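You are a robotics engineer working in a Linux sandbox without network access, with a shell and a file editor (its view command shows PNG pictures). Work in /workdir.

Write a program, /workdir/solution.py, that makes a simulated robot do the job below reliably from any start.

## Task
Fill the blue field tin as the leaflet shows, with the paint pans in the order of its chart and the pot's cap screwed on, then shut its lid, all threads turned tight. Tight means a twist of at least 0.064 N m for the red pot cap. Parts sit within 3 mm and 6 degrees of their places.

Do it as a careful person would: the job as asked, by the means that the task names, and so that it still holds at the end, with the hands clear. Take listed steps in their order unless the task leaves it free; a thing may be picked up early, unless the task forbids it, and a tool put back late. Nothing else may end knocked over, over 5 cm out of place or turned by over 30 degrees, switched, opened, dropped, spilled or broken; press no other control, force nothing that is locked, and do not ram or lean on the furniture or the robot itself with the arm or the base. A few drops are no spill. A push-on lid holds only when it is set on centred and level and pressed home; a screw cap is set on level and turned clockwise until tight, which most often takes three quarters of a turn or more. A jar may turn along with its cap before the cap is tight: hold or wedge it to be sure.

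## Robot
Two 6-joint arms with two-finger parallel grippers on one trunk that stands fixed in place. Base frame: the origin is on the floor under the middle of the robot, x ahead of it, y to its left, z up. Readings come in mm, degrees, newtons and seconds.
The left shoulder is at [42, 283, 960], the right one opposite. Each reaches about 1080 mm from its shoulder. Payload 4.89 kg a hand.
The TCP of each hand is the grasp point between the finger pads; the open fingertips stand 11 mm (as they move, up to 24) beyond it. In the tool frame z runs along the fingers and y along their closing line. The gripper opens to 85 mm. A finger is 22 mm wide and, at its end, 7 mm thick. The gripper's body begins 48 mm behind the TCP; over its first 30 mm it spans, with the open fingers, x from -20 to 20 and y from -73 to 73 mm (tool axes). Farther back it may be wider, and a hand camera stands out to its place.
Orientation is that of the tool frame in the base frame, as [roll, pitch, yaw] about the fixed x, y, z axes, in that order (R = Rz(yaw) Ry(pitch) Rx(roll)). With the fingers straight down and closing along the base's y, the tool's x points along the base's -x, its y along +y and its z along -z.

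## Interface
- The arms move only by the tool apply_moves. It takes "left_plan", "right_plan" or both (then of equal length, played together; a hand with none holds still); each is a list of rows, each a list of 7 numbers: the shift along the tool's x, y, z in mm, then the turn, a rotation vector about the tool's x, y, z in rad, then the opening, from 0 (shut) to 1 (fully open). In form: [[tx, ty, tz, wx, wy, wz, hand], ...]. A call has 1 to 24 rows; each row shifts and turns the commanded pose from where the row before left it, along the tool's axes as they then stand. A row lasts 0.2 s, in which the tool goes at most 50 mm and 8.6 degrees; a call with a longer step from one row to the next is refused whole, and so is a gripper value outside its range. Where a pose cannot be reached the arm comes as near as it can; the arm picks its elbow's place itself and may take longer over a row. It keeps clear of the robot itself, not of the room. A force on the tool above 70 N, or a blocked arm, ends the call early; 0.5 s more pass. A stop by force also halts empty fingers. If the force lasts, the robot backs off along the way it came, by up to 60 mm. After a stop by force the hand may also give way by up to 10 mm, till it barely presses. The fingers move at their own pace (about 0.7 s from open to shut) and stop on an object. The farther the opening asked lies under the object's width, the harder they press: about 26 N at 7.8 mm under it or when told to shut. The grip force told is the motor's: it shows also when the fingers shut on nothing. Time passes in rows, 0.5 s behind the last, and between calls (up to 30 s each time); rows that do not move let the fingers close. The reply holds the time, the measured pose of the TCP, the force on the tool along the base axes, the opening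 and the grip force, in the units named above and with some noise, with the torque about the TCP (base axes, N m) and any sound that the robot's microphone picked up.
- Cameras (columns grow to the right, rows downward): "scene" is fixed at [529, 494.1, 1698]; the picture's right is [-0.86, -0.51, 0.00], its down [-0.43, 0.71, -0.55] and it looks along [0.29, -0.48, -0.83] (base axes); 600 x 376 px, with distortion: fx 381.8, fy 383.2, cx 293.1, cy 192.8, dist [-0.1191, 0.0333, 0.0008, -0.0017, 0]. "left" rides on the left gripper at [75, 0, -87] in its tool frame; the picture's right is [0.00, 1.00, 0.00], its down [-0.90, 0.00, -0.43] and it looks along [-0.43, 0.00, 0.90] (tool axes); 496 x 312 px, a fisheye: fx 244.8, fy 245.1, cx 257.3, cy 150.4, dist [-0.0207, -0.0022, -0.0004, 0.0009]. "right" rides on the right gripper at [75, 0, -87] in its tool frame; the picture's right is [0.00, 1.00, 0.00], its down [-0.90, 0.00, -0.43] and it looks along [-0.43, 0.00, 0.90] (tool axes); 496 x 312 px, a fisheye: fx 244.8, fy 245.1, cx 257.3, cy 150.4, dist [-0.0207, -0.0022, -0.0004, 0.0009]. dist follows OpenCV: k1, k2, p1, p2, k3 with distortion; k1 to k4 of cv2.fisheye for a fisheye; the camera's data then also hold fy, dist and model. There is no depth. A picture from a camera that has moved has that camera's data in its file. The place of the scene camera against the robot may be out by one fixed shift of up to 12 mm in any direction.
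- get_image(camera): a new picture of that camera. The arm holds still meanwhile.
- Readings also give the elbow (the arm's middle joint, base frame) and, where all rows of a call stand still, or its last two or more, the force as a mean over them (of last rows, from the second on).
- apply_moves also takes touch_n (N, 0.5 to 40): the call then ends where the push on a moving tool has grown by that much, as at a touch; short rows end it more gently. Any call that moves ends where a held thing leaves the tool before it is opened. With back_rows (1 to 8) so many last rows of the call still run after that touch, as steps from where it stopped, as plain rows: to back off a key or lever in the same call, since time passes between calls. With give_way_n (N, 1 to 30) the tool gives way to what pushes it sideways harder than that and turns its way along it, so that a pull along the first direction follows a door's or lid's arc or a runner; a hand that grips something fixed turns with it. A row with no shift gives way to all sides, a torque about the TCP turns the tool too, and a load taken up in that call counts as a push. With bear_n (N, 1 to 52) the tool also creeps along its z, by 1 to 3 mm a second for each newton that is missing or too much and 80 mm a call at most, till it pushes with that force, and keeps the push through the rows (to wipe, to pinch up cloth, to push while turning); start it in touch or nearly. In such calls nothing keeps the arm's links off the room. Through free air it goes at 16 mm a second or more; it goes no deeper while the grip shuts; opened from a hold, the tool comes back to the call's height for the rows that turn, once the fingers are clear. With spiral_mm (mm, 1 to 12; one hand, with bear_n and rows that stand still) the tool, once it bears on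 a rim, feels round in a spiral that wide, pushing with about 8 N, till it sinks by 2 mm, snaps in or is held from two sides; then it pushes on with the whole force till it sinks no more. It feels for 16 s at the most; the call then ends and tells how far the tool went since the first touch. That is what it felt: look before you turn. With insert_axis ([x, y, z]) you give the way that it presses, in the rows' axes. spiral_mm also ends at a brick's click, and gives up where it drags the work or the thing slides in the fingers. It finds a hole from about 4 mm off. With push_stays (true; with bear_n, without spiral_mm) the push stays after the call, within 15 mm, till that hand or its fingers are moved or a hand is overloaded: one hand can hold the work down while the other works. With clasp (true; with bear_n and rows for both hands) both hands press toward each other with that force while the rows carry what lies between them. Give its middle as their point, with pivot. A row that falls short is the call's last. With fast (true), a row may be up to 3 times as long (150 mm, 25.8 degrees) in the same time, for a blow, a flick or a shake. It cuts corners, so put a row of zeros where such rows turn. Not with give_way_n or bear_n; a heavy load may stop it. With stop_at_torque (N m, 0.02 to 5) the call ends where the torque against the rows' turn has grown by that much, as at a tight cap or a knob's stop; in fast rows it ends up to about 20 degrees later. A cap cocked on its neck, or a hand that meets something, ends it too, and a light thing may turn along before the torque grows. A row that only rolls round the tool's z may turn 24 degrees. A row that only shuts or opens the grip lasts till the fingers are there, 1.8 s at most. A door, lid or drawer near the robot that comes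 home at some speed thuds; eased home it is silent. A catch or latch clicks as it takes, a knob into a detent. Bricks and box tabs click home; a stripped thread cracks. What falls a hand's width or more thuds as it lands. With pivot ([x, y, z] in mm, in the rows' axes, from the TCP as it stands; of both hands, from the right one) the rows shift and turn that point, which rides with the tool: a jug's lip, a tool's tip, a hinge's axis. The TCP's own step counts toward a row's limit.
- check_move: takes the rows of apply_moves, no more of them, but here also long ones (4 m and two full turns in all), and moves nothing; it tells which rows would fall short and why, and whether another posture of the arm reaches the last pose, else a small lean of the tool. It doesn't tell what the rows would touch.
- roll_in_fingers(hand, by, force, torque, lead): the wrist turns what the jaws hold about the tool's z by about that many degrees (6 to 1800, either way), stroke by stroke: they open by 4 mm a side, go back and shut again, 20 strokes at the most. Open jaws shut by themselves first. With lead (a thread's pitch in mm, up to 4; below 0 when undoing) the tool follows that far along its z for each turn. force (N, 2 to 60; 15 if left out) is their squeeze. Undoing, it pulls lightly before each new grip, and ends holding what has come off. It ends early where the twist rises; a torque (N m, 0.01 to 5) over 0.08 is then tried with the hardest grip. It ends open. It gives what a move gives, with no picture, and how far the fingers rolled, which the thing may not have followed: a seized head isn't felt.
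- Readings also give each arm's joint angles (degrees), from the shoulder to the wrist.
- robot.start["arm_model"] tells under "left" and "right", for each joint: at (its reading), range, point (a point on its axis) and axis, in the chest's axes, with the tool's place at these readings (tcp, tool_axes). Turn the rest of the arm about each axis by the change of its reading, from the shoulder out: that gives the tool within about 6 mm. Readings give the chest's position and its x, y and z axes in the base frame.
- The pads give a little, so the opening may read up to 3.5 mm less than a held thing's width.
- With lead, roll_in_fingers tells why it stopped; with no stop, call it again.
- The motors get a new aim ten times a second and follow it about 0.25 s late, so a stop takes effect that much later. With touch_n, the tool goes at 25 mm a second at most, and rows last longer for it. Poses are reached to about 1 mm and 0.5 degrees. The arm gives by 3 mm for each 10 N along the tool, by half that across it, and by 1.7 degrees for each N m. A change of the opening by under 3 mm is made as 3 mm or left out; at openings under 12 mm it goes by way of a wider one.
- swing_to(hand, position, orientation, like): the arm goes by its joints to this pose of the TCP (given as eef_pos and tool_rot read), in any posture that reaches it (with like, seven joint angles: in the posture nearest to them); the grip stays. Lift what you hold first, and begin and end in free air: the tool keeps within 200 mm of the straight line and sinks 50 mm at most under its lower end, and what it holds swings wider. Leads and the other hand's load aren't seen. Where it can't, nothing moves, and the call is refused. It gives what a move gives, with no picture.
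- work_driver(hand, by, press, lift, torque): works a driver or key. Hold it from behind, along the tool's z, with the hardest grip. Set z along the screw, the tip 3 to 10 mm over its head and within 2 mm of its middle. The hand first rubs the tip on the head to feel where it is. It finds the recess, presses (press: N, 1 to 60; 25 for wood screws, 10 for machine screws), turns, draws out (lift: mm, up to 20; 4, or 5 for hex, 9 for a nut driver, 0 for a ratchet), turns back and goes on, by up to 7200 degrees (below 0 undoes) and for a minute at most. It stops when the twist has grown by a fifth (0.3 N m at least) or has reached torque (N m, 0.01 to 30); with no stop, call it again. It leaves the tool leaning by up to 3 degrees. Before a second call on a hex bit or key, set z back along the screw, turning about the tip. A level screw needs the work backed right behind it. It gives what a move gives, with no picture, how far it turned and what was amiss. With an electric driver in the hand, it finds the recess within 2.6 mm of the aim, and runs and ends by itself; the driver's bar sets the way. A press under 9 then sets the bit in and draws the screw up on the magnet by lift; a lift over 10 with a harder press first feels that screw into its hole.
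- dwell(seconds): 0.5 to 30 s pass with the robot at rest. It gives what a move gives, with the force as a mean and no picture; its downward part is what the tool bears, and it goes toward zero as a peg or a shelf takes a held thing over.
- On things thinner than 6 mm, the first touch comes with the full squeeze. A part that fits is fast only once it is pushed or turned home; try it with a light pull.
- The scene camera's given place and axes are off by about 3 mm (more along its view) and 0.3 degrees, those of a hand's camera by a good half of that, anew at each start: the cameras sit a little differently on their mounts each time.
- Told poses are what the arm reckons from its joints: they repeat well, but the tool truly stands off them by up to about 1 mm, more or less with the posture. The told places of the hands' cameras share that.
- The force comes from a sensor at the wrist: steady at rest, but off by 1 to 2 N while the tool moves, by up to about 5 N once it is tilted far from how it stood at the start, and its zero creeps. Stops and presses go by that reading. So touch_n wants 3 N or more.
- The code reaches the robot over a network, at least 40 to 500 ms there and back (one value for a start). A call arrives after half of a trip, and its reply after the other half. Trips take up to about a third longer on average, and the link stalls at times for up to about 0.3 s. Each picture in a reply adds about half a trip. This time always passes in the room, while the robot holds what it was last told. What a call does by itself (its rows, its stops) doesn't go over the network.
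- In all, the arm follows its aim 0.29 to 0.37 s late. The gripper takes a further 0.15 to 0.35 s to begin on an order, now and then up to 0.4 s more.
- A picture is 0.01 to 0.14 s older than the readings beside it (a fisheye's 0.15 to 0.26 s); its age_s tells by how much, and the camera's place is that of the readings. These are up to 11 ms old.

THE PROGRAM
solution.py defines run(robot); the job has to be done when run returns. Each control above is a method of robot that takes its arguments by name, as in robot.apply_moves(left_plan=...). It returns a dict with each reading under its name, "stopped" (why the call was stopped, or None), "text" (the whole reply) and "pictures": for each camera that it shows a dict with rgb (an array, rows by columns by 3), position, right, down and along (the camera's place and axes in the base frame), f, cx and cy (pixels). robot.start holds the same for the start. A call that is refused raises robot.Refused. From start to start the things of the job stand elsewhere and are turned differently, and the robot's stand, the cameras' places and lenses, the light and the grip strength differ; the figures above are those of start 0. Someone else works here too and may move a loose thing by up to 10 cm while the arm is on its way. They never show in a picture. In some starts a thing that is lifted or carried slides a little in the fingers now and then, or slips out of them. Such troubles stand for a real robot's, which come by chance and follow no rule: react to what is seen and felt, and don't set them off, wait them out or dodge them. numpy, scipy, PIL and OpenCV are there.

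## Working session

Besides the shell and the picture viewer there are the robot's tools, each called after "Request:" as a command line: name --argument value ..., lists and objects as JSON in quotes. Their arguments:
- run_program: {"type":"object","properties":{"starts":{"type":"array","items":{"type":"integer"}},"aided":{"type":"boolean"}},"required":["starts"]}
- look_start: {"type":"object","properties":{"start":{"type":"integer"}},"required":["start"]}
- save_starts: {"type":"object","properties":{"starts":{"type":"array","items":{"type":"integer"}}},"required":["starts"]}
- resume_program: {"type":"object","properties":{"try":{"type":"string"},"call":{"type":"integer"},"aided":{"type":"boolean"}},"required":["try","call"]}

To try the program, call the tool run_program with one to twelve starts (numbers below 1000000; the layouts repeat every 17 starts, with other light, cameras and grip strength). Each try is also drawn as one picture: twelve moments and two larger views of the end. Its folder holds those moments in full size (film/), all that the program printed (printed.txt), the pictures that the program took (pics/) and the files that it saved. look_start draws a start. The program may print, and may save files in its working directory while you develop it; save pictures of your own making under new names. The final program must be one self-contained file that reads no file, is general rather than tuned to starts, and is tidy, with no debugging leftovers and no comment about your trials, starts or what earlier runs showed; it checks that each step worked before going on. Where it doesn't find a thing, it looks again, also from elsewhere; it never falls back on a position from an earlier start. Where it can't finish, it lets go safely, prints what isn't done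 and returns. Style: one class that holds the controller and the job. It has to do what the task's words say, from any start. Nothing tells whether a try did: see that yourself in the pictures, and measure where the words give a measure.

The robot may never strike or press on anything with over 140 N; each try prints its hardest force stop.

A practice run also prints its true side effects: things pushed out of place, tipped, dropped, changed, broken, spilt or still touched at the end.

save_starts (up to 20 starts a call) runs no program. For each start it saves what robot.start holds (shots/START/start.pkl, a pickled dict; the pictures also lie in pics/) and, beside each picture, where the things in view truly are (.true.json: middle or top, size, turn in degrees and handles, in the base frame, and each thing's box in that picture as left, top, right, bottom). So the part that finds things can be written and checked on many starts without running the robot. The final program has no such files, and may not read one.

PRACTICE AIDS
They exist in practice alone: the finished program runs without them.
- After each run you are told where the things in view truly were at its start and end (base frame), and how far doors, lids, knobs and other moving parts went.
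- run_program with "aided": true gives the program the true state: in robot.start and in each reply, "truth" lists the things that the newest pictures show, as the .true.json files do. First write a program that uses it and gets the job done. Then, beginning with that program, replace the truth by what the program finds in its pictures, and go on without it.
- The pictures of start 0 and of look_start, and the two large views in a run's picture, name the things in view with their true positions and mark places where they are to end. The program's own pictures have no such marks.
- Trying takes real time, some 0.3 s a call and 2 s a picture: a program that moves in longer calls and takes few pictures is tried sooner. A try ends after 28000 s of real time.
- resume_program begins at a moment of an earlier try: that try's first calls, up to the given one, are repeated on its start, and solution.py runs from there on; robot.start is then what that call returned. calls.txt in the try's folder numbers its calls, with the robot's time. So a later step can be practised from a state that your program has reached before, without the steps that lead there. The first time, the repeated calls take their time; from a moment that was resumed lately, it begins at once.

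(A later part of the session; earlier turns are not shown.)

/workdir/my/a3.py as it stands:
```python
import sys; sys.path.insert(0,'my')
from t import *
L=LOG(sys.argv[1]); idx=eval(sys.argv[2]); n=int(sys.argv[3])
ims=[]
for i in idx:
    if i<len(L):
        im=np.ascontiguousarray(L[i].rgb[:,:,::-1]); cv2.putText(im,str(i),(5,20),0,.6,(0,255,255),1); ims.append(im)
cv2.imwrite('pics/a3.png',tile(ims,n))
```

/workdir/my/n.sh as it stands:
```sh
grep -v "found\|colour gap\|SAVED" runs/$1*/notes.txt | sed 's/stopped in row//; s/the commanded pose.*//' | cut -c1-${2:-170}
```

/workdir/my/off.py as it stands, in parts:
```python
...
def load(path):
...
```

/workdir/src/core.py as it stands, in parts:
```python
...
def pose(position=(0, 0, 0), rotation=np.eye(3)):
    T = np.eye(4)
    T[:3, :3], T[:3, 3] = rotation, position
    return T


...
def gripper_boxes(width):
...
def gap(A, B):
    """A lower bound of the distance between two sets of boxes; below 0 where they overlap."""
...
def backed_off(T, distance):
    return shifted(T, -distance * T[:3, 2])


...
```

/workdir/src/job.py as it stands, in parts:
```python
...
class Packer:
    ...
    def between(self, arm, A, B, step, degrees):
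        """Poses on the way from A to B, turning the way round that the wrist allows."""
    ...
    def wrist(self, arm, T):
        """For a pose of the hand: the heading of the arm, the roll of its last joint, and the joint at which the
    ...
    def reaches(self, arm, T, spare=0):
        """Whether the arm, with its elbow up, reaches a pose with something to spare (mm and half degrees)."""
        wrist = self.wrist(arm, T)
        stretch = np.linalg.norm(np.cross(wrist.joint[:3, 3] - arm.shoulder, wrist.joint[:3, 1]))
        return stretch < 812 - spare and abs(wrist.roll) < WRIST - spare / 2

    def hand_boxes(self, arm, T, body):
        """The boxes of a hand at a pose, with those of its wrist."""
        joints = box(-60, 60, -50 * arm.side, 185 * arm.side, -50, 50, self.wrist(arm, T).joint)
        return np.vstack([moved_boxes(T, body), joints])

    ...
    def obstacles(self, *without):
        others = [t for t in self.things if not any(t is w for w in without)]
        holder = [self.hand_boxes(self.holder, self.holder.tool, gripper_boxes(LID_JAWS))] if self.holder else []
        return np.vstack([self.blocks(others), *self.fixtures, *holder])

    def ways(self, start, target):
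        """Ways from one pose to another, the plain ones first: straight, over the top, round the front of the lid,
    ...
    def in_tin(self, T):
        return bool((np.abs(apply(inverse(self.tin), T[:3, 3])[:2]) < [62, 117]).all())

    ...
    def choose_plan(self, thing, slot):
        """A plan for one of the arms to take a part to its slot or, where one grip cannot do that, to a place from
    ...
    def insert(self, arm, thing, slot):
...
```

```bash
cd /workdir; for s in 56 65 69 70 61 63 64 66 67; do echo "== $s"; grep "check pot\|check cap\|check dish\|check sponge\|check brush\|lid \|SETBACK" runs/027_start$s/notes.txt | cut -c1-150; done
```

```text
== 56
 412   722 p89  check sponge 0.98 [-0.1  0.  -0.1 -0.1  0.1  0.1]
 435   763 p94  check dish 0.84 [-0.7 -0.1  0.5 -0.2 -0.5  0. ]
 458   804 p99  check pot 0.81 [-0.4 -0.4  0.2 -0.   0.6 -0.9]
 510   913 p104 check cap 0.95 [-0.1 -0.2 -0.1 -2.5 -1.   0. ]
 521   934 p109 check sponge 0.93 [-0.   0.  -0.  -0.5  0.4 -0.1]
 521   934 p109 check dish 0.84 [-0.6 -0.3  0.2 -0.5  0.1 -0. ]
 521   934 p109 check pot 0.64 [ 0.   0.4  1.3 -9.6 -1.5 -0.8]
== 65
 395   710 p87  check sponge 0.87 [ 0.6  0.  -0.2 -0.  -1.   0.5]
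 417   751 p92  check dish 0.78 [-0.3  0.3 -0.1  0.4 -1.8 -0. ]
 456   815 p97  check pot 0.87 [ 0.1  0.2 -0.1 -0.6  0.7  0.2]
 508   931 p102 check cap 0.98 [-0.  -0.2 -0.1  2.1 -0.5 -0. ]
 519   952 p107 check sponge 0.90 [ 0.5  0.2  0.5 -0.9 -0.2  0.4]
 519   952 p107 check dish 0.88 [-0.5  0.2  0.1 -0.4  0.1  0. ]
 519   952 p107 check pot 0.67 [-0.3 -0.2  1.3  2.6  5.9 -0.8]
== 69
 419   666 p89  check sponge 0.96 [ 0.1 -0.1  0.  -1.  -0.2 -0. ]
 441   701 p94  check dish 0.85 [-1.   0.3  0.9 -0.4 -1.6 -0. ]
 464   738 p99  check pot 0.93 [ 0.1 -0.   0.2 -0.4  0.6 -0.1]
 519   843 p104 check cap 0.98 [ 0.1 -0.2  0.   0.3 -1.2 -0. ]
 530   861 p109 check sponge 0.92 [ 0.3 -0.5  0.4  0.7  0.4  0.2]
 530   861 p109 check dish 0.86 [-1.1  0.3  0.5 -0.3 -0.5 -0. ]
 530   861 p109 check pot 0.75 [-0.  -0.4  1.6  0.5  2.9 -0.7]
 530   861 p109 check cap 0.93 [ 0.3 -0.2 -0.   1.4 -1.3  0. ]
 551   895 p114 check brush 0.84 [-1.6  0.4 -0.2 -0.   0.7  0.1]
 566   940 p115 lid 0.16
== 70
 356   633 p84  check sponge 0.94 [-0.5 -0.  -0.4 -4.1 -0.2  0.1]
 419   735 p92  check sponge 0.92 [-1.  -0.1 -0.6 -3.9 -0.1  0. ]
 451   794 p99  check sponge 0.94 [ 0.  -0.  -0.6 -0.7  0.1  0.2]
 474   831 p104 check dish 0.84 [ 0.9 -0.2 -0.2  0.   1.4  0. ]
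 497   872 p109 check pot 0.90 [-0.1  0.  -0.7 -0.1  0.6 -0.8]
 548   977 p114 check cap 0.95 [ 0.1 -0.2 -0.7 -3.1 -1.2  0. ]
 559   996 p119 check sponge 0.85 [-0.1 -0.1  0.2  0.9  0.5 -0. ]
 559   996 p119 check dish 0.81 [ 0.8  0.1 -0.1  0.5  0.3 -0. ]
 559   996 p119 check pot 0.74 [-0.4 -0.1  1.1 -0.8  1.3 -0.1]
 559   996 p119 check cap 0.92 [-0.1 -0.3 -0.4 -1.3 -0.3 -0. ]
 583  1036 p124 check brush 0.84 [ 1.7 -0.1  0.1 -0.   0.7 -0. ]
 598  1083 p125 lid -0.15
== 61
 384   718 p89  check sponge 0.93 [-0.8  0.5 -0.4 -0.9  0.5  0.1]
 407   757 p94  check dish 0.85 [-0.9  1.1  2.7  5.6  6.8 -0. ]
 434   807 p101 check dish 0.89 [-0.4 -0.5 -0.5 -0.5 -2.  -0. ]
 460   853 p108 check pot 0.85 [ 0.1 -0.3 -0.4 -0.3  0.9 -0.2]
 514   970 p113 check cap 0.97 [ 0.2  0.1 -0.6 -1.2 -1.3 -0. ]
 525   990 p118 check sponge 0.92 [-0.8  0.3  0.5  0.1  0.6  0. ]
 525   990 p118 check dish 0.87 [-0.4 -0.6  0.1 -0.6 -0.4  0. ]
 525   990 p118 check pot 0.60 [-0.2  0.1  1.3  1.1  2.9 -0.6]
 525   990 p118 check cap 0.96 [-0.  -0.  -0.1  0.4  1.1 -0. ]
 548  1031 p123 check brush 0.86 [ 0.4  0.1 -0.5 -0.   0.6 -0.1]
 563  1078 p124 lid 0.22
== 63
 363   609 p75  SETBACK the paint pan 11 is not to be seen in its place
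 514   878 p102 check sponge 0.90 [ 0.4  0.2 -0.3  0.2 -1.  -0.2]
 536   916 p107 check dish 0.87 [-0.6  0.6  2.2  4.6  2.2 -0. ]
 563   964 p114 check dish 0.85 [-0.3 -0.5  0.2 -0.6 -2.   0. ]
 586  1003 p119 check pot 0.88 [-0.  -0.3 -0.2  0.4 -0.3  0.1]
 638  1106 p124 check cap 0.97 [ 0.1  0.1 -0.6  1.6  0.8 -0. ]
 649  1125 p129 check sponge 0.91 [ 0.1  0.5  0.3 -0.2 -0.8 -0. ]
 649  1125 p129 check dish 0.83 [-0.4 -0.7  0.4 -1.3 -0.5  0. ]
 649  1125 p129 check pot 0.71 [ 0.2  0.1  1.8  0.5 -1.5 -0.8]
 649  1125 p129 check cap 0.94 [-0.2 -0.   0.2  1.   0.9  0. ]
 673  1163 p134 check brush 0.85 [-1.4  0.3  0.3 -0.  -0.4 -0. ]
 687  1204 p135 lid 0.22
== 64
 407   755 p86  SETBACK the left hand did not get through: stopped in row 6 (left hand): the held thing left the tool; the commanded pose is now the m
 504   994 p107 check sponge 0.98 [-0.1  0.3 -0.5  0.5 -0.4  0.1]
 534  1049 p112 check dish 0.83 [-0.7 -0.   0.2 -0.6 -1.1  0. ]
 558  1104 p117 check pot 0.92 [-0.1 -0.3 -0.3  0.7 -0.8  0.1]
 609  1215 p122 check cap 0.97 [-0.  -0.  -0.3 -1.6 -1.2 -0. ]
 620  1236 p127 check sponge 0.92 [-0.3  0.2 -0.1 -0.3 -0.1 -0.1]
 620  1236 p127 check dish 0.87 [-0.8  0.1  0.2  0.1 -0.2 -0. ]
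 620  1236 p127 check pot 0.74 [-0.1  0.   1.  -1.2 -1.3 -0.7]
 620  1236 p127 check cap 0.95 [ 0.   0.  -0.1 -1.2  1.1 -0. ]
 643  1278 p132 check brush 0.82 [-2.3 -0.1 -0.6  0.   0.8 -0.2]
 658  1326 p133 lid 0.28
== 66
 370   613 p86  check sponge 0.92 [-0.  -0.3 -0.1  0.9 -0.8  0. ]
 393   652 p91  check dish 0.72 [-0.6  0.1  0.2 -0.1 -2.   0. ]
 417   692 p96  check pot 0.88 [ 0.2 -0.4  0.  -0.1  0.4 -0.1]
 470   802 p101 check cap 0.97 [-0.  -0.2  0.1  0.8 -1.6  0. ]
 481   820 p106 check sponge 0.92 [ 0.1 -0.5  0.2 -0.6  0.2 -0.1]
 481   820 p106 check dish 0.83 [-0.4  0.1  0.  -0.5 -1.   0. ]
 481   820 p106 check pot 0.70 [-0.2 -0.1  2.   0.6  4.6 -0.1]
 481   820 p106 check cap 0.95 [-0.  -0.2 -0.2 -0.3  0.2  0. ]
 503   858 p111 check brush 0.89 [-0.6 -0.1 -0.2 -0.  -0.3  0. ]
 517   900 p112 lid 0.02
== 67
 378   632 p92  check sponge 0.93 [ 0.4 -0.1  0.8 -4.4 -0.6  0.2]
 405   673 p99  check sponge 0.93 [ 0.2 -0.  -0.1  0.  -0.4  0.6]
 427   708 p104 check dish 0.86 [ 0.5 -0.4  0.8  0.1  1.5 -0. ]
 450   752 p109 check pot 0.88 [ 0.   0.1  0.4  0.2 -0.7  0.4]
 502   854 p114 check cap 0.98 [ 0.  -0.1 -0.2  1.2 -1.8 -0. ]
 513   873 p119 check sponge 0.94 [ 0.3 -0.  -0.2 -0.2 -0.2  0.7]
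 513   873 p119 check dish 0.89 [ 0.5 -0.3  0.1  0.2  0.3 -0. ]
 513   873 p119 check pot 0.62 [ 0.3  0.1  1.  -2.  -1.8 -0.6]
 513   873 p119 check cap 0.95 [-0.1 -0.2 -0.1 -0.5  1.6  0. ]
 535   911 p124 check brush 0.84 [-0.1  0.2 -0.1 -0.   0.8  0. ]
 550   957 p125 lid 0.31
```

```bash
cd /workdir && sh my/n.sh 027_start62 190 | grep "PLAN\|SETBACK\|check\|REPLY" | head -70
```

```text
  60   133 p19  PLAN paint pan 1 right True 3.60 flat [ -0.   -0.    0.  -30.3] [-0.   0.   0.  89.4] 44.00 [-10.    0.   23.3]
  82   169 p24  check paint pan 1 0.80 [-0.2 -0.4  1.9  5.9  0.4  0.4]
  86   176 p26  PLAN paint pan 1 right True 12.32  [ 0.4  0.4 -0.  89.7] [-10.    0.1   0.   89.4] 38.00 [-9.9  0.  23.3]
 109   211 p31  check paint pan 1 0.92 [0.1 0.3 0.3 1.4 0.7 0.2]
 109   211 p31  PLAN paint pan 2 left True 3.61 flat [ -0.   -0.    0.  -32.5] [-0.   0.   0.  89.3] 44.00 [10.   0.  23.3]
 139   260 p36  check paint pan 2 0.89 [ 0.1 -0.1  0.7  1.1  0.7  0.1]
 139   260 p36  PLAN paint pan 3 right True 0.55 flat [-0.  -0.   0.  21.5] [-0.   0.   0.  89.3] 44.00 [ 0.   0.  23.3]
 164   302 p41  check paint pan 3 0.81 [ 0.2  0.2  0.6 -0.2  0.4 -0. ]
 164   302 p41  PLAN paint pan 4 left True 0.52 flat [ 0.  -0.   0.  14.7] [-0.   0.   0.  89.3] 44.00 [ 0.   0.  23.3]
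 189   344 p46  check paint pan 4 0.92 [ 0.2 -0.8  1.1 -0.7 -0.5 -0.1]
 189   344 p46  PLAN paint pan 5 left True 0.83 flat [ 0.   0.  -0.  76.7] [-0.   0.   0.  89.3] 44.00 [ 0.   0.  23.3]
 226   399 p51  check paint pan 5 0.87 [-0.   0.   0.5  0.3 -0.3  0.1]
 226   399 p51  PLAN paint pan 6 right True 7.37 flat [ -0.    0.    0.  -65.6] [-0.   0.   0.  89.1] 44.00 [ 8.   0.  23.3]
 250   447 p56  check paint pan 6 0.91 [-0.1 -0.   0.2 -0.7  0.4  0.4]
 250   447 p56  PLAN paint pan 7 left False 8.03 flat [ -7.2  -7.    0.  -45.8] [ -8.7  -5.    0.  -60. ] 27.00 [-10.1   0.   24. ]
 276   518 p61  PLAN paint pan 7 left False 4.31 flat [ -8.8  -4.8   0.  -61.1] [ -8.7  -5.    0.  -60. ] 33.00 [-4.1  0.  24. ]
 298   564 p66  PLAN paint pan 7 left False 4.30 flat [ -8.7  -4.9   0.  -60.5] [ -8.7  -5.    0.  -60. ] 33.00 [-4.1  0.  24. ]
 318   607 p71  PLAN paint pan 7 left False 4.30 flat [ -8.7  -5.    0.  -59.9] [ -8.7  -5.    0.  -60. ] 33.00 [-4.1  0.  24. ]
 339   651 p76  PLAN paint pan 7 left False 4.30 flat [ -8.7  -4.9   0.  -60.8] [ -8.7  -5.    0.  -60. ] 33.00 [-4.1  0.  24. ]
 362   702 p81  PLAN paint pan 7 left False 4.30 flat [ -8.7  -4.9   0.  -60.4] [ -8.7  -5.    0.  -60. ] 33.00 [-4.1  0.  24. ]
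 385   753 p86  PLAN paint pan 7 left False 4.30 flat [ -8.7  -4.9   0.  -60.5] [ -8.7  -5.    0.  -60. ] 33.00 [-4.1  0.  24. ]
 391   780 p87  SETBACK the fingers did not shut well on the pan
 405   808 p93  PLAN paint pan 7 left False 3.10 flat [ 5.  -8.6  0.  30.2] [-10.   0.   0. -90.] 44.00 [-0.1  0.  23.3]
 414      REPLY left joints allow a turn about the tool's z of: [90.0, -250.0] |  24 (left hand): the held thing left the tool; 
 414   847 p95  SETBACK the left hand did not get through:  24 (left hand): the held thing left the tool; 
 428   874 p101 PLAN paint pan 7 left False 3.40 flat [10.  -0.1  0.  89.4] [-10.   0.   0. -90.] 44.00 [-0.1  0.  23.3]
 453   944 p106 PLAN paint pan 7 left False 3.40 flat [-10.    0.1   0.  -90.3] [-10.   0.   0. -90.] 44.00 [-0.1  0.  23.3]
 473   992 p111 PLAN paint pan 7 left False 3.40 flat [-10.   -0.    0.  -89.8] [-10.   0.   0. -90.] 44.00 [-0.1  0.  23.3]
 494  1035 p116 PLAN paint pan 7 left False 3.40 flat [-10.    0.1   0.  -90.4] [-10.   0.   0. -90.] 44.00 [-0.1  0.  23.3]
 517  1082 p121 PLAN paint pan 8 right True 6.43 flat [ -8.3  -5.6   0.  -56.2] [10.  -0.1  0.  89.2] 44.00 [ 3.9  0.  25.3]
 541  1127 p126 check paint pan 8 0.83 [-0.3  0.6  0.5  0.2  0.8  0.5]
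 541  1127 p126 PLAN paint pan 9 left True 12.51 flat [-16.2  25.3   0.   32.7] [-30.    0.3   0.   89.4] 44.00 [-7.9  0.  25.3]
 573  1178 p131 check paint pan 9 0.92 [ 0.3 -0.3  0.2  0.1  0.2 -0.1]
 573  1178 p131 PLAN paint pan 10 right True 9.72 flat [ 19.2   5.6  -0.  -73.9] [ 20.   -0.3   0.  -90.9] 44.00 [-9.9  0.  23.3]
 598  1221 p136 check paint pan 10 0.83 [-0.3 -0.3  0.2 -0.4  0.  -0.1]
 598  1221 p136 PLAN paint pan 11 right True 13.24 flat [ 15.1 -13.2   0.   48.9] [20.  -0.3  0.  89.2] 44.00 [ 3.9  0.  25.3]
 630  1277 p141 check paint pan 11 0.87 [ 0.1  0.4  0.4  0.7  0.6 -0.3]
 630  1277 p141 PLAN paint pan 12 left True 11.25 flat [-0.5 10.   0.   2.8] [-10.    0.1   0.   89.6] 44.00 [ 8.1  0.  25.3]
 663  1334 p146 check paint pan 12 0.95 [ 0.1 -0.2  0.7 -0.6 -0.3  0.2]
 663  1334 p146 PLAN paint pan 7 left False 3.10 flat [-10.   -0.    0.  -89.9] [ -5.   -8.7   0.  -30. ] 44.00 [-0.1  0.  23.3]
 684  1367 p151 PLAN paint pan 7 right True 3.60 flat [  0.    0.   -0.  -30.2] [-0.  0.  0. 89.] 44.00 [-10.    0.   23.3]
 694  1392 p153 SETBACK the right hand has no free way
 695  1395 p153 SETBACK the right hand has no free way
 696  1398 p153 SETBACK the right hand has no free way
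 719  1445 p159 PLAN paint pan 7 right True 3.45 flat [-0.   0.   0.  -0.1] [-0.   0.   0.  89.3] 44.00 [-10.    0.   23.3]
 741  1483 p164 check paint pan 7 0.94 [0.  0.7 0.1 0.5 0.5 0. ]
 741  1483 p164 PLAN sponge left False 1.76 flat [ -0.   -0.    0.  -52.4] [  0.  -0.   0. -60.] 46.00 [-4.   0.  21.9]
 766  1524 p169 PLAN sponge right True 0.75 flat [ -0.   -0.    0.  -60.4] [-0.   0.   0.  89.2] 46.00 [ 0.   0.  21.9]
 767  1532 p169 SETBACK the right hand has no free way
 783  1570 p175 PLAN sponge right True 0.76 flat [ -0.   -0.    0.  -60.3] [-0.   0.   0.  89.1] 46.00 [ 0.   0.  21.9]
 784  1582 p175 SETBACK the right hand has no free way
 800  1619 p181 PLAN sponge right True 0.75 flat [ -0.   -0.    0.  -60.4] [-0.   0.   0.  89.1] 46.00 [ 0.   0.  21.9]
 801  1631 p181 SETBACK the right hand has no free way
 817  1668 p187 PLAN sponge right True 0.75 flat [  0.   -0.    0.  -59.9] [-0.   0.   0.  89.1] 46.00 [ 0.   0.  21.9]
 818  1681 p187 SETBACK the right hand has no free way
 834  1718 p193 PLAN sponge right True 0.79 flat [ -0.   -0.    0.  -60.3] [-0.   0.   0.  89.1] 46.00 [ 0.   0.  21.9]
 835  1730 p193 SETBACK the right hand has no free way
 851  1767 p199 PLAN sponge right True 0.75 flat [ -0.   -0.    0.  -60.2] [-0.   0.   0.  89.1] 46.00 [ 0.   0.  21.9]
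 852  1780 p199 SETBACK the right hand has no free way
 868  1816 p205 PLAN sponge right True 0.75 flat [ -0.   -0.    0.  -60.1] [-0.   0.   0.  89.1] 46.00 [ 0.   0.  21.9]
 869  1830 p205 SETBACK the right hand has no free way
 885  1867 p211 PLAN sponge right True 0.75 flat [ -0.   -0.    0.  -59.9] [-0.   0.   0.  89.1] 46.00 [ 0.   0.  21.9]
 886  1880 p211 SETBACK the right hand has no free way
 902  1917 p217 PLAN sponge right True 0.75 flat [ -0.    0.    0.  -60.4] [-0.   0.   0.  89.1] 46.00 [ 0.   0.  21.9]
 903  1929 p217 SETBACK the right hand has no free way
 919  1967 p223 PLAN sponge right True 0.75 flat [ -0.   -0.    0.  -59.9] [-0.   0.   0.  89.1] 46.00 [ 0.   0.  21.9]
 920  1982 p223 SETBACK the right hand has no free way
 936  2020 p229 PLAN sponge right True 0.75 flat [ -0.   -0.    0.  -59.9] [-0.   0.   0.  89.1] 46.00 [ 0.   0.  21.9]
 937  2035 p229 SETBACK the right hand has no free way
 938  2044 p229 PLAN sponge right True 0.75 flat [ -0.   -0.    0.  -59.9] [-0.   0.   0.  89.1] 46.00 [ 0.   0.  21.9]
```

```bash
cd /workdir && cat my/off.py; ls runs/027_start62/state; sh my/n.sh 027_start62 190 | sed -n '/ 684 /,/ 768 /p'; python my/a3.py 027_start62 '[151,152,153,166,167,168,169,170,171]' 3
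```

```text
import sys,pickle,time,glob; sys.path.insert(0,'.')
from solution import *
def load(path):
    j=Packer.__new__(Packer); vars(j).update(pickle.load(open(path,'rb'))); j.lid=getattr(j,'lid',118.0); j.doubts=[]; j.holder=None
    slope=j.mat.pose@pose([j.mat.half[0]+16,0,-8],turn(Y,-52)); j.leaflet=[box(-5,320,480,20,-60,5,slope)]; j.fixtures[2]=j.leaflet[0]
    def go(arm,*path,**k):
        arm.aim=arm.tool=path[-1]; arm.width=arm.opening; j.paths.append(len(path))
    def play(arm,poses,**k):
        arm.aim=arm.tool=poses[-1]; arm.width=arm.opening; bad=[i for i,T in enumerate(poses) if not j.reaches(arm,T)]
        if bad: print('UNREACHABLE',bad)
    j.play=play; j.track_tin=lambda *a:True
    j.paths=[]; j.go=go; j.look=lambda arm:None; j.note=lambda *a:None
    return j
def thing(j,kind,x,y,yaw,tilt=0,z=None):
    R=turn(Y,tilt)@turn(Z,yaw); lv=0 if x<150 else -8
    return SimpleNamespace(kind=kind,pose=j.tin@pose([x,y,lv+half_height(kind,R)],R),flat=tilt==0,paint=None,support=1)
def attempt(j,t,slot):
    j.things.append(t); t0=time.time()
    try:
        p=j.choose_plan(t,slot); T=t.pose@p.turned@p.grip
        out='%s direct %s cost %.1f lean %s yaw %.0f w %.0f goal lean %.0f'%(p.arm.name,p.direct,p.cost,lean_and_yaw(T)[0].round(),lean_and_yaw(T)[1],p.width,lean_of(p.goal@p.grip))
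        a=p.arm; a.aim=a.tool=j.waiting_pose(a); a.opening=p.opening; j.paths=[]
        j.travel(a,backed_off(T,45)); a.aim=shifted(T,35*Z); a.load=t; a.held=inverse(p.grip); a.width=a.opening=p.width
        try: j.travel(a,shifted(p.goal@p.grip,34*Z))
        finally: a.load=None
        out+=' paths %s'%j.paths
    except Setback as e: out=locals().get('out','')+' FAIL '+str(e)
    j.things=[x for x in j.things if x is not t]; return out+' (%.0fs)'%(time.time()-t0)
if __name__=='__main__':
    j=load('runs/021_start37/state/252.pkl')
    for a in j.arms.values(): a.aim=a.tool=j.waiting_pose(a)
    j.take_stock=lambda *a:None
    look=j.look_from
    def lf(a,T,*k):
        look(a,T,*k); print(a.name,apply(inverse(j.tin),a.aim[:3,3]).round(),lean_of(a.aim).round(),apply(inverse(j.tin),(a.aim@a.mount)[:3,3]).round(),j.paths[-1])
    j.look_from=lf
    j.search_behind()
    print(attempt(j,thing(j,'pan',165,-37,110,33),j.slots[5]))
    for yaw in (0,45): print(attempt(j,thing(j,'pan',180,-10,yaw,0),j.slots[5]))
    print(attempt(j,thing(j,'pan',120,50,30,0),j.slots[5]),j.holder.name); j.search_behind()
    j.open_lid()
    j=load('runs/021_start42/state/190.pkl'); j.things=[t for t in j.things if over_edge(j.behind_lid(),t.pose[:3,3])>0]
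    for a in j.arms.values(): a.aim=a.tool=j.waiting_pose(a)
    print(attempt(j,thing(j,'pan',160,-134,63,23),j.slots[5]),bool(j.holder)); print(attempt(j,thing(j,'cap',160,-78,0,24),j.slots[4]),bool(j.holder))
109.pkl
1126.pkl
139.pkl
164.pkl
189.pkl
226.pkl
250.pkl
517.pkl
541.pkl
573.pkl
598.pkl
630.pkl
663.pkl
741.pkl
938.pkl
 684  1367 p151 PLAN paint pan 7 right True 3.60 flat [  0.    0.   -0.  -30.2] [-0.  0.  0. 89.] 44.00 [-10.    0.   23.3]
 687  1383 p152 close look 0.94 flat 0.00 [-0.6  2.5 -0.9 -0.   0.  -0.1]
 692  1390 p152 gripped 30.00 22.30 [ 0.2  0.3  0.3 -0.3  0.2 -0.3]
 694  1392 p153 held 0.98 [ 0.1  0.  -0.1  0.  -0.5 -0.1]
 694  1392 p153 SETBACK the right hand has no free way
 695  1395 p153 SETBACK the right hand has no free way
 696  1398 p153 SETBACK the right hand has no free way
 708  1425 p154 tin 0.80 [ 2.1 -0.4  0.3]
 719  1445 p159 PLAN paint pan 7 right True 3.45 flat [-0.   0.   0.  -0.1] [-0.   0.   0.  89.3] 44.00 [-10.    0.   23.3]
 721  1453 p160 close look 0.93 flat 0.01 [ 0.1 -0.5 -0.   0.  -0.   0.1]
 726  1460 p160 gripped 30.00 21.60 [ 0.1 -0.3 -0.4 -0.2 -0.  -0.2]
 728  1462 p161 held 0.85 [ 0.2  0.  -0.1  0.  -0.4 -0.1]
 730  1466 p162 held 0.70 [ 0.  -0.   0.   0.   0.2 -0. ]
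 730  1466 p162 tin 0.77 [ 0.5 -0.2 -0.2]
 735  1475 p162 pressed [-0.1 -0.6  2.9] [ 0.3 -0.4 -1.1] [-3.  -3.3 15.5] [7. 0. 8.] 88.97
 741  1483 p164 tin 0.75 [-0.2  0.4  0.1]
 741  1483 p164 check paint pan 7 0.94 [0.  0.7 0.1 0.5 0.5 0. ]
 741  1483 p164 PLAN sponge left False 1.76 flat [ -0.   -0.    0.  -52.4] [  0.  -0.   0. -60.] 46.00 [-4.   0.  21.9]
 745  1494 p165 close look 0.92 flat 0.00 [ 0.1  0.1 -0.   0.   0.   0.2]
 750  1502 p165 gripped 28.30 6.50 [-0.4  0.9 -0.1  0.1 -0.1  0. ]
 752  1504 p166 held 0.95 [-0.9 -0.  -0.3 -0.  -1.5  0.1]
 766  1524 p169 PLAN sponge right True 0.75 flat [ -0.   -0.    0.  -60.4] [-0.   0.   0.  89.2] 46.00 [ 0.   0.  21.9]
 767  1532 p169 SETBACK the right hand has no free way
 772  1549 p170 tin 0.83 [-2.7 -0.2 -0.1]
 783  1570 p175 PLAN sponge right True 0.76 flat [ -0.   -0.    0.  -60.3] [-0.   0.   0.  89.1] 46.00 [ 0.   0.  21.9]
 784  1582 p175 SETBACK the right hand has no free way
 789  1598 p176 tin 0.83 [ 0.3  0.1 -0. ]
 800  1619 p181 PLAN sponge right True 0.75 flat [ -0.   -0.    0.  -60.4] [-0.   0.   0.  89.1] 46.00 [ 0.   0.  21.9]
 801  1631 p181 SETBACK the right hand has no free way
 806  1648 p182 tin 0.82 [-0.3 -0.1  0.1]
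 817  1668 p187 PLAN sponge right True 0.75 flat [  0.   -0.    0.  -59.9] [-0.   0.   0.  89.1] 46.00 [ 0.   0.  21.9]
 818  1681 p187 SETBACK the right hand has no free way
 823  1698 p188 tin 0.82 [ 0.5 -0.1 -0. ]
 834  1718 p193 PLAN sponge right True 0.79 flat [ -0.   -0.    0.  -60.3] [-0.   0.   0.  89.1] 46.00 [ 0.   0.  21.9]
 835  1730 p193 SETBACK the right hand has no free way
 840  1747 p194 tin 0.82 [-0.1  0.2 -0.1]
 851  1767 p199 PLAN sponge right True 0.75 flat [ -0.   -0.    0.  -60.2] [-0.   0.   0.  89.1] 46.00 [ 0.   0.  21.9]
 852  1780 p199 SETBACK the right hand has no free way
 857  1796 p200 tin 0.83 [-0.4 -0.  -0. ]
 868  1816 p205 PLAN sponge right True 0.75 flat [ -0.   -0.    0.  -60.1] [-0.   0.   0.  89.1] 46.00 [ 0.   0.  21.9]
 869  1830 p205 SETBACK the right hand has no free way
 874  1847 p206 tin 0.83 [ 0.1 -0.1  0.1]
 885  1867 p211 PLAN sponge right True 0.75 flat [ -0.   -0.    0.  -59.9] [-0.   0.   0.  89.1] 46.00 [ 0.   0.  21.9]
 886  1880 p211 SETBACK the right hand has no free way
 891  1896 p212 tin 0.82 [-0.1  0.2 -0.1]
 902  1917 p217 PLAN sponge right True 0.75 flat [ -0.    0.    0.  -60.4] [-0.   0.   0.  89.1] 46.00 [ 0.   0.  21.9]
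 903  1929 p217 SETBACK the right hand has no free way
 908  1947 p218 tin 0.82 [ 0.2 -0.3  0.1]
 919  1967 p223 PLAN sponge right True 0.75 flat [ -0.   -0.    0.  -59.9] [-0.   0.   0.  89.1] 46.00 [ 0.   0.  21.9]
 920  1982 p223 SETBACK the right hand has no free way
 925  1999 p224 tin 0.82 [ 0.1  0.1 -0. ]
 936  2020 p229 PLAN sponge right True 0.75 flat [ -0.   -0.    0.  -59.9] [-0.   0.   0.  89.1] 46.00 [ 0.   0.  21.9]
 937  2035 p229 SETBACK the right hand has no free way
 938  2044 p229 PLAN sponge right True 0.75 flat [ -0.   -0.    0.  -59.9] [-0.   0.   0.  89.1] 46.00 [ 0.   0.  21.9]
 938  2044 p229 SETBACK the right hand has no free way
 943  2062 p230 tin 0.82 [ 0.  -0.1  0. ]
 954  2082 p235 PLAN sponge right True 0.75 flat [ -0.   -0.    0.  -60.1] [-0.   0.   0.  89.2] 46.00 [ 0.   0.  21.9]
 955  2095 p235 SETBACK the right hand has no free way
 960  2112 p236 tin 0.83 [-0.1  0.3 -0.1]
 971  2132 p241 PLAN sponge right True 0.75 flat [ -0.   -0.    0.  -60.1] [-0.   0.   0.  89.1] 46.00 [ 0.   0.  21.9]
 972  2144 p241 SETBACK the right hand has no free way
 977  2161 p242 tin 0.83 [-0.2 -0.3  0.1]
 988  2181 p247 PLAN sponge right True 0.75 flat [ -0.   -0.    0.  -60.1] [-0.   0.   0.  89.1] 46.00 [ 0.   0.  21.9]
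 989  2194 p247 SETBACK the right hand has no free way
 994  2210 p248 tin 0.82 [ 0.3 -0.3 -0. ]
1005  2231 p253 PLAN sponge right True 1.53 flat [ -0.  -0.   0. -60.] [-0.   0.   0.  89.1] 46.00 [ 0.   0.  21.9]
1006  2243 p253 SETBACK the right hand has no free way
1011  2260 p254 tin 0.83 [-0.2  0.6  0. ]
1022  2280 p259 PLAN sponge right True 0.75 flat [ -0.   -0.    0.  -60.2] [-0.   0.   0.  89.1] 46.00 [ 0.   0.  21.9]
1023  2292 p259 SETBACK the right hand has no free way
1028  2309 p260 tin 0.81 [ 0.1  0.  -0. ]
1039  2329 p265 PLAN sponge right True 0.75 flat [ -0.   -0.    0.  -60.2] [-0.   0.   0.  89.1] 46.00 [ 0.   0.  21.9]
1040  2340 p265 SETBACK the right hand has no free way
1045  2357 p266 tin 0.82 [ 0.  -0.3 -0. ]
1056  2377 p271 PLAN sponge right True 0.75 flat [ -0.    0.    0.  -60.3] [-0.   0.   0.  89.1] 46.00 [ 0.   0.  21.9]
1057  2391 p271 SETBACK the right hand has no free way
1062  2409 p272 tin 0.82 [-0.2  0.2  0. ]
1073  2429 p277 PLAN sponge right True 0.75 flat [ -0.  -0.   0. -60.] [-0.   0.   0.  89.1] 46.00 [ 0.   0.  21.9]
1074  2442 p277 SETBACK the right hand has no free way
1079  2460 p278 tin 0.82 [0.1 0.  0. ]
1090  2480 p283 PLAN sponge right True 0.75 flat [ -0.   -0.    0.  -60.2] [-0.   0.   0.  89.1] 46.00 [ 0.   0.  21.9]
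1091  2492 p283 SETBACK the right hand has no free way
1096  2509 p284 tin 0.81 [ 0.1  0.1 -0. ]
1107  2529 p289 PLAN sponge right True 0.75 flat [ -0.  -0.   0. -60.] [-0.   0.   0.  89.1] 46.00 [ 0.   0.  21.9]
1108  2542 p289 SETBACK the right hand has no free way
1113  2559 p290 tin 0.81 [-0.1 -0.1  0. ]
1124  2579 p295 PLAN sponge right True 0.75 flat [ -0.   -0.    0.  -60.1] [-0.   0.   0.  89.1] 46.00 [ 0.   0.  21.9]
1125  2591 p295 SETBACK the right hand has no free way
```

View /workdir/runs/027_start62/film.png

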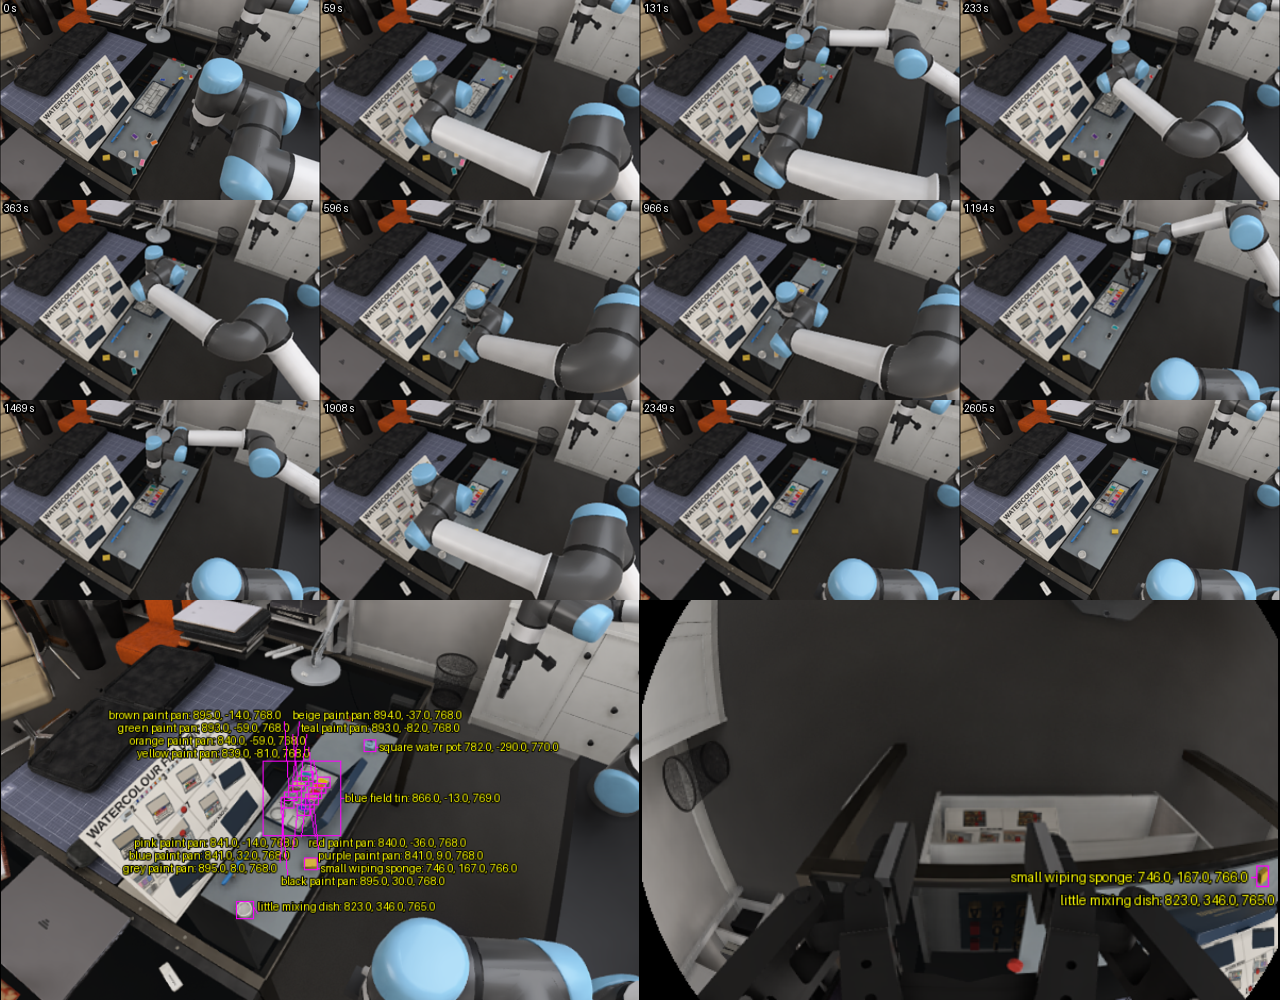

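```bash
cd /workdir && cat > my/o2.py <<'EOF'
import sys; sys.path.insert(0,'my')
from off import *
j=Packer.__new__(Packer); vars(j).update(pickle.load(open('runs/027_start62/state/938.pkl','rb')))
j.note=lambda *a:None
print([(t.kind,t.pose[:3,3].round()) for t in j.things if not j.in_tin(t.pose)], j.mat.pose[:3,3], j.mat.half)
t=[t for t in j.things if t.kind=='sponge'][0]; slot=j.slots[12]
p=j.choose_plan(t,slot); a=p.arm; print(a.name,a.aim[:3,3],a.opening,a.width,a.load)
T=backed_off(t.pose@p.turned@p.grip,45); a.opening=p.opening
body, world = gripper_boxes(max(a.opening, a.width)), j.obstacles(None)
cl=lambda T: gap(j.hand_boxes(a,T,body),world)
print(cl(a.aim),cl(T),j.wrist(a,T).roll)
for n,path in enumerate(j.ways(a.aim,T)):
    P=[T for p,q in zip([a.aim]+path,path) for T in j.between(a,p,q,8,5)]
    c=[cl(T) for T in P]; r=[j.reaches(a,T) for T in P]; k=np.argmin(c)
    if n<24: print(n,len(path),'%.1f'%min(c),P[k][:3,3],all(r),np.argmin([gap(j.hand_boxes(a,P[k],body),w[None]) for w in world]),len(world),np.argmin([gap(b[None],world) for b in j.hand_boxes(a,P[k],body)]))
EOF
python my/o2.py
```

```text
[('pot', array([ 781., -289.,  770.])), ('cap', array([ 897., -379.,  762.])), ('brush', array([905., 235., 770.])), ('dish', array([824., 346., 766.])), ('sponge', array([748., 167., 767.]))] [825.7  -4.5 758.1] [111.2 368.8]
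right [ 469.9 -452.9 1041.5] 46.0 46.4 None
261.7874057638099 17.724940272999724 -91.90137027890694
0 1 -13.9 [707.   76.5 864.2] True 7 34 1
1 2 -18.1 [761.8 100.7 855.8] True 7 34 4
2 2 -13.6 [771.  -11.7 893.2] False 10 34 4
3 3 6.7 [803.5 166.1 833.8] False 10 34 9
4 2 17.7 [747.5 167.  833.8] False 10 34 10
5 3 17.7 [747.5 167.  833.8] False 10 34 10
6 3 17.7 [747.5 167.  833.8] False 10 34 10
7 4 17.7 [747.5 167.  833.8] False 10 34 10
8 3 17.7 [747.5 167.  833.8] False 10 34 10
9 4 17.7 [747.5 167.  833.8] False 10 34 10
10 4 17.7 [747.5 167.  833.8] False 10 34 10
11 5 17.7 [747.5 167.  833.8] False 10 34 10
12 3 17.7 [747.5 167.  833.8] False 10 34 10
13 4 17.7 [747.5 167.  833.8] False 10 34 10
14 4 17.7 [747.5 167.  833.8] False 10 34 10
15 5 17.7 [747.5 167.  833.8] False 10 34 10
16 3 17.7 [747.5 167.  833.8] False 10 34 10
17 4 17.7 [747.5 167.  833.8] False 10 34 10
18 4 17.7 [747.5 167.  833.8] False 10 34 10
19 5 17.7 [747.5 167.  833.8] False 10 34 10
20 2 8.9 [722.  110.  916.5] False 10 34 0
21 3 8.0 [754.1 136.5 910.5] False 10 34 4
22 3 17.7 [747.5 167.  833.8] False 10 34 10
23 4 17.7 [747.5 167.  833.8] False 10 34 10
```

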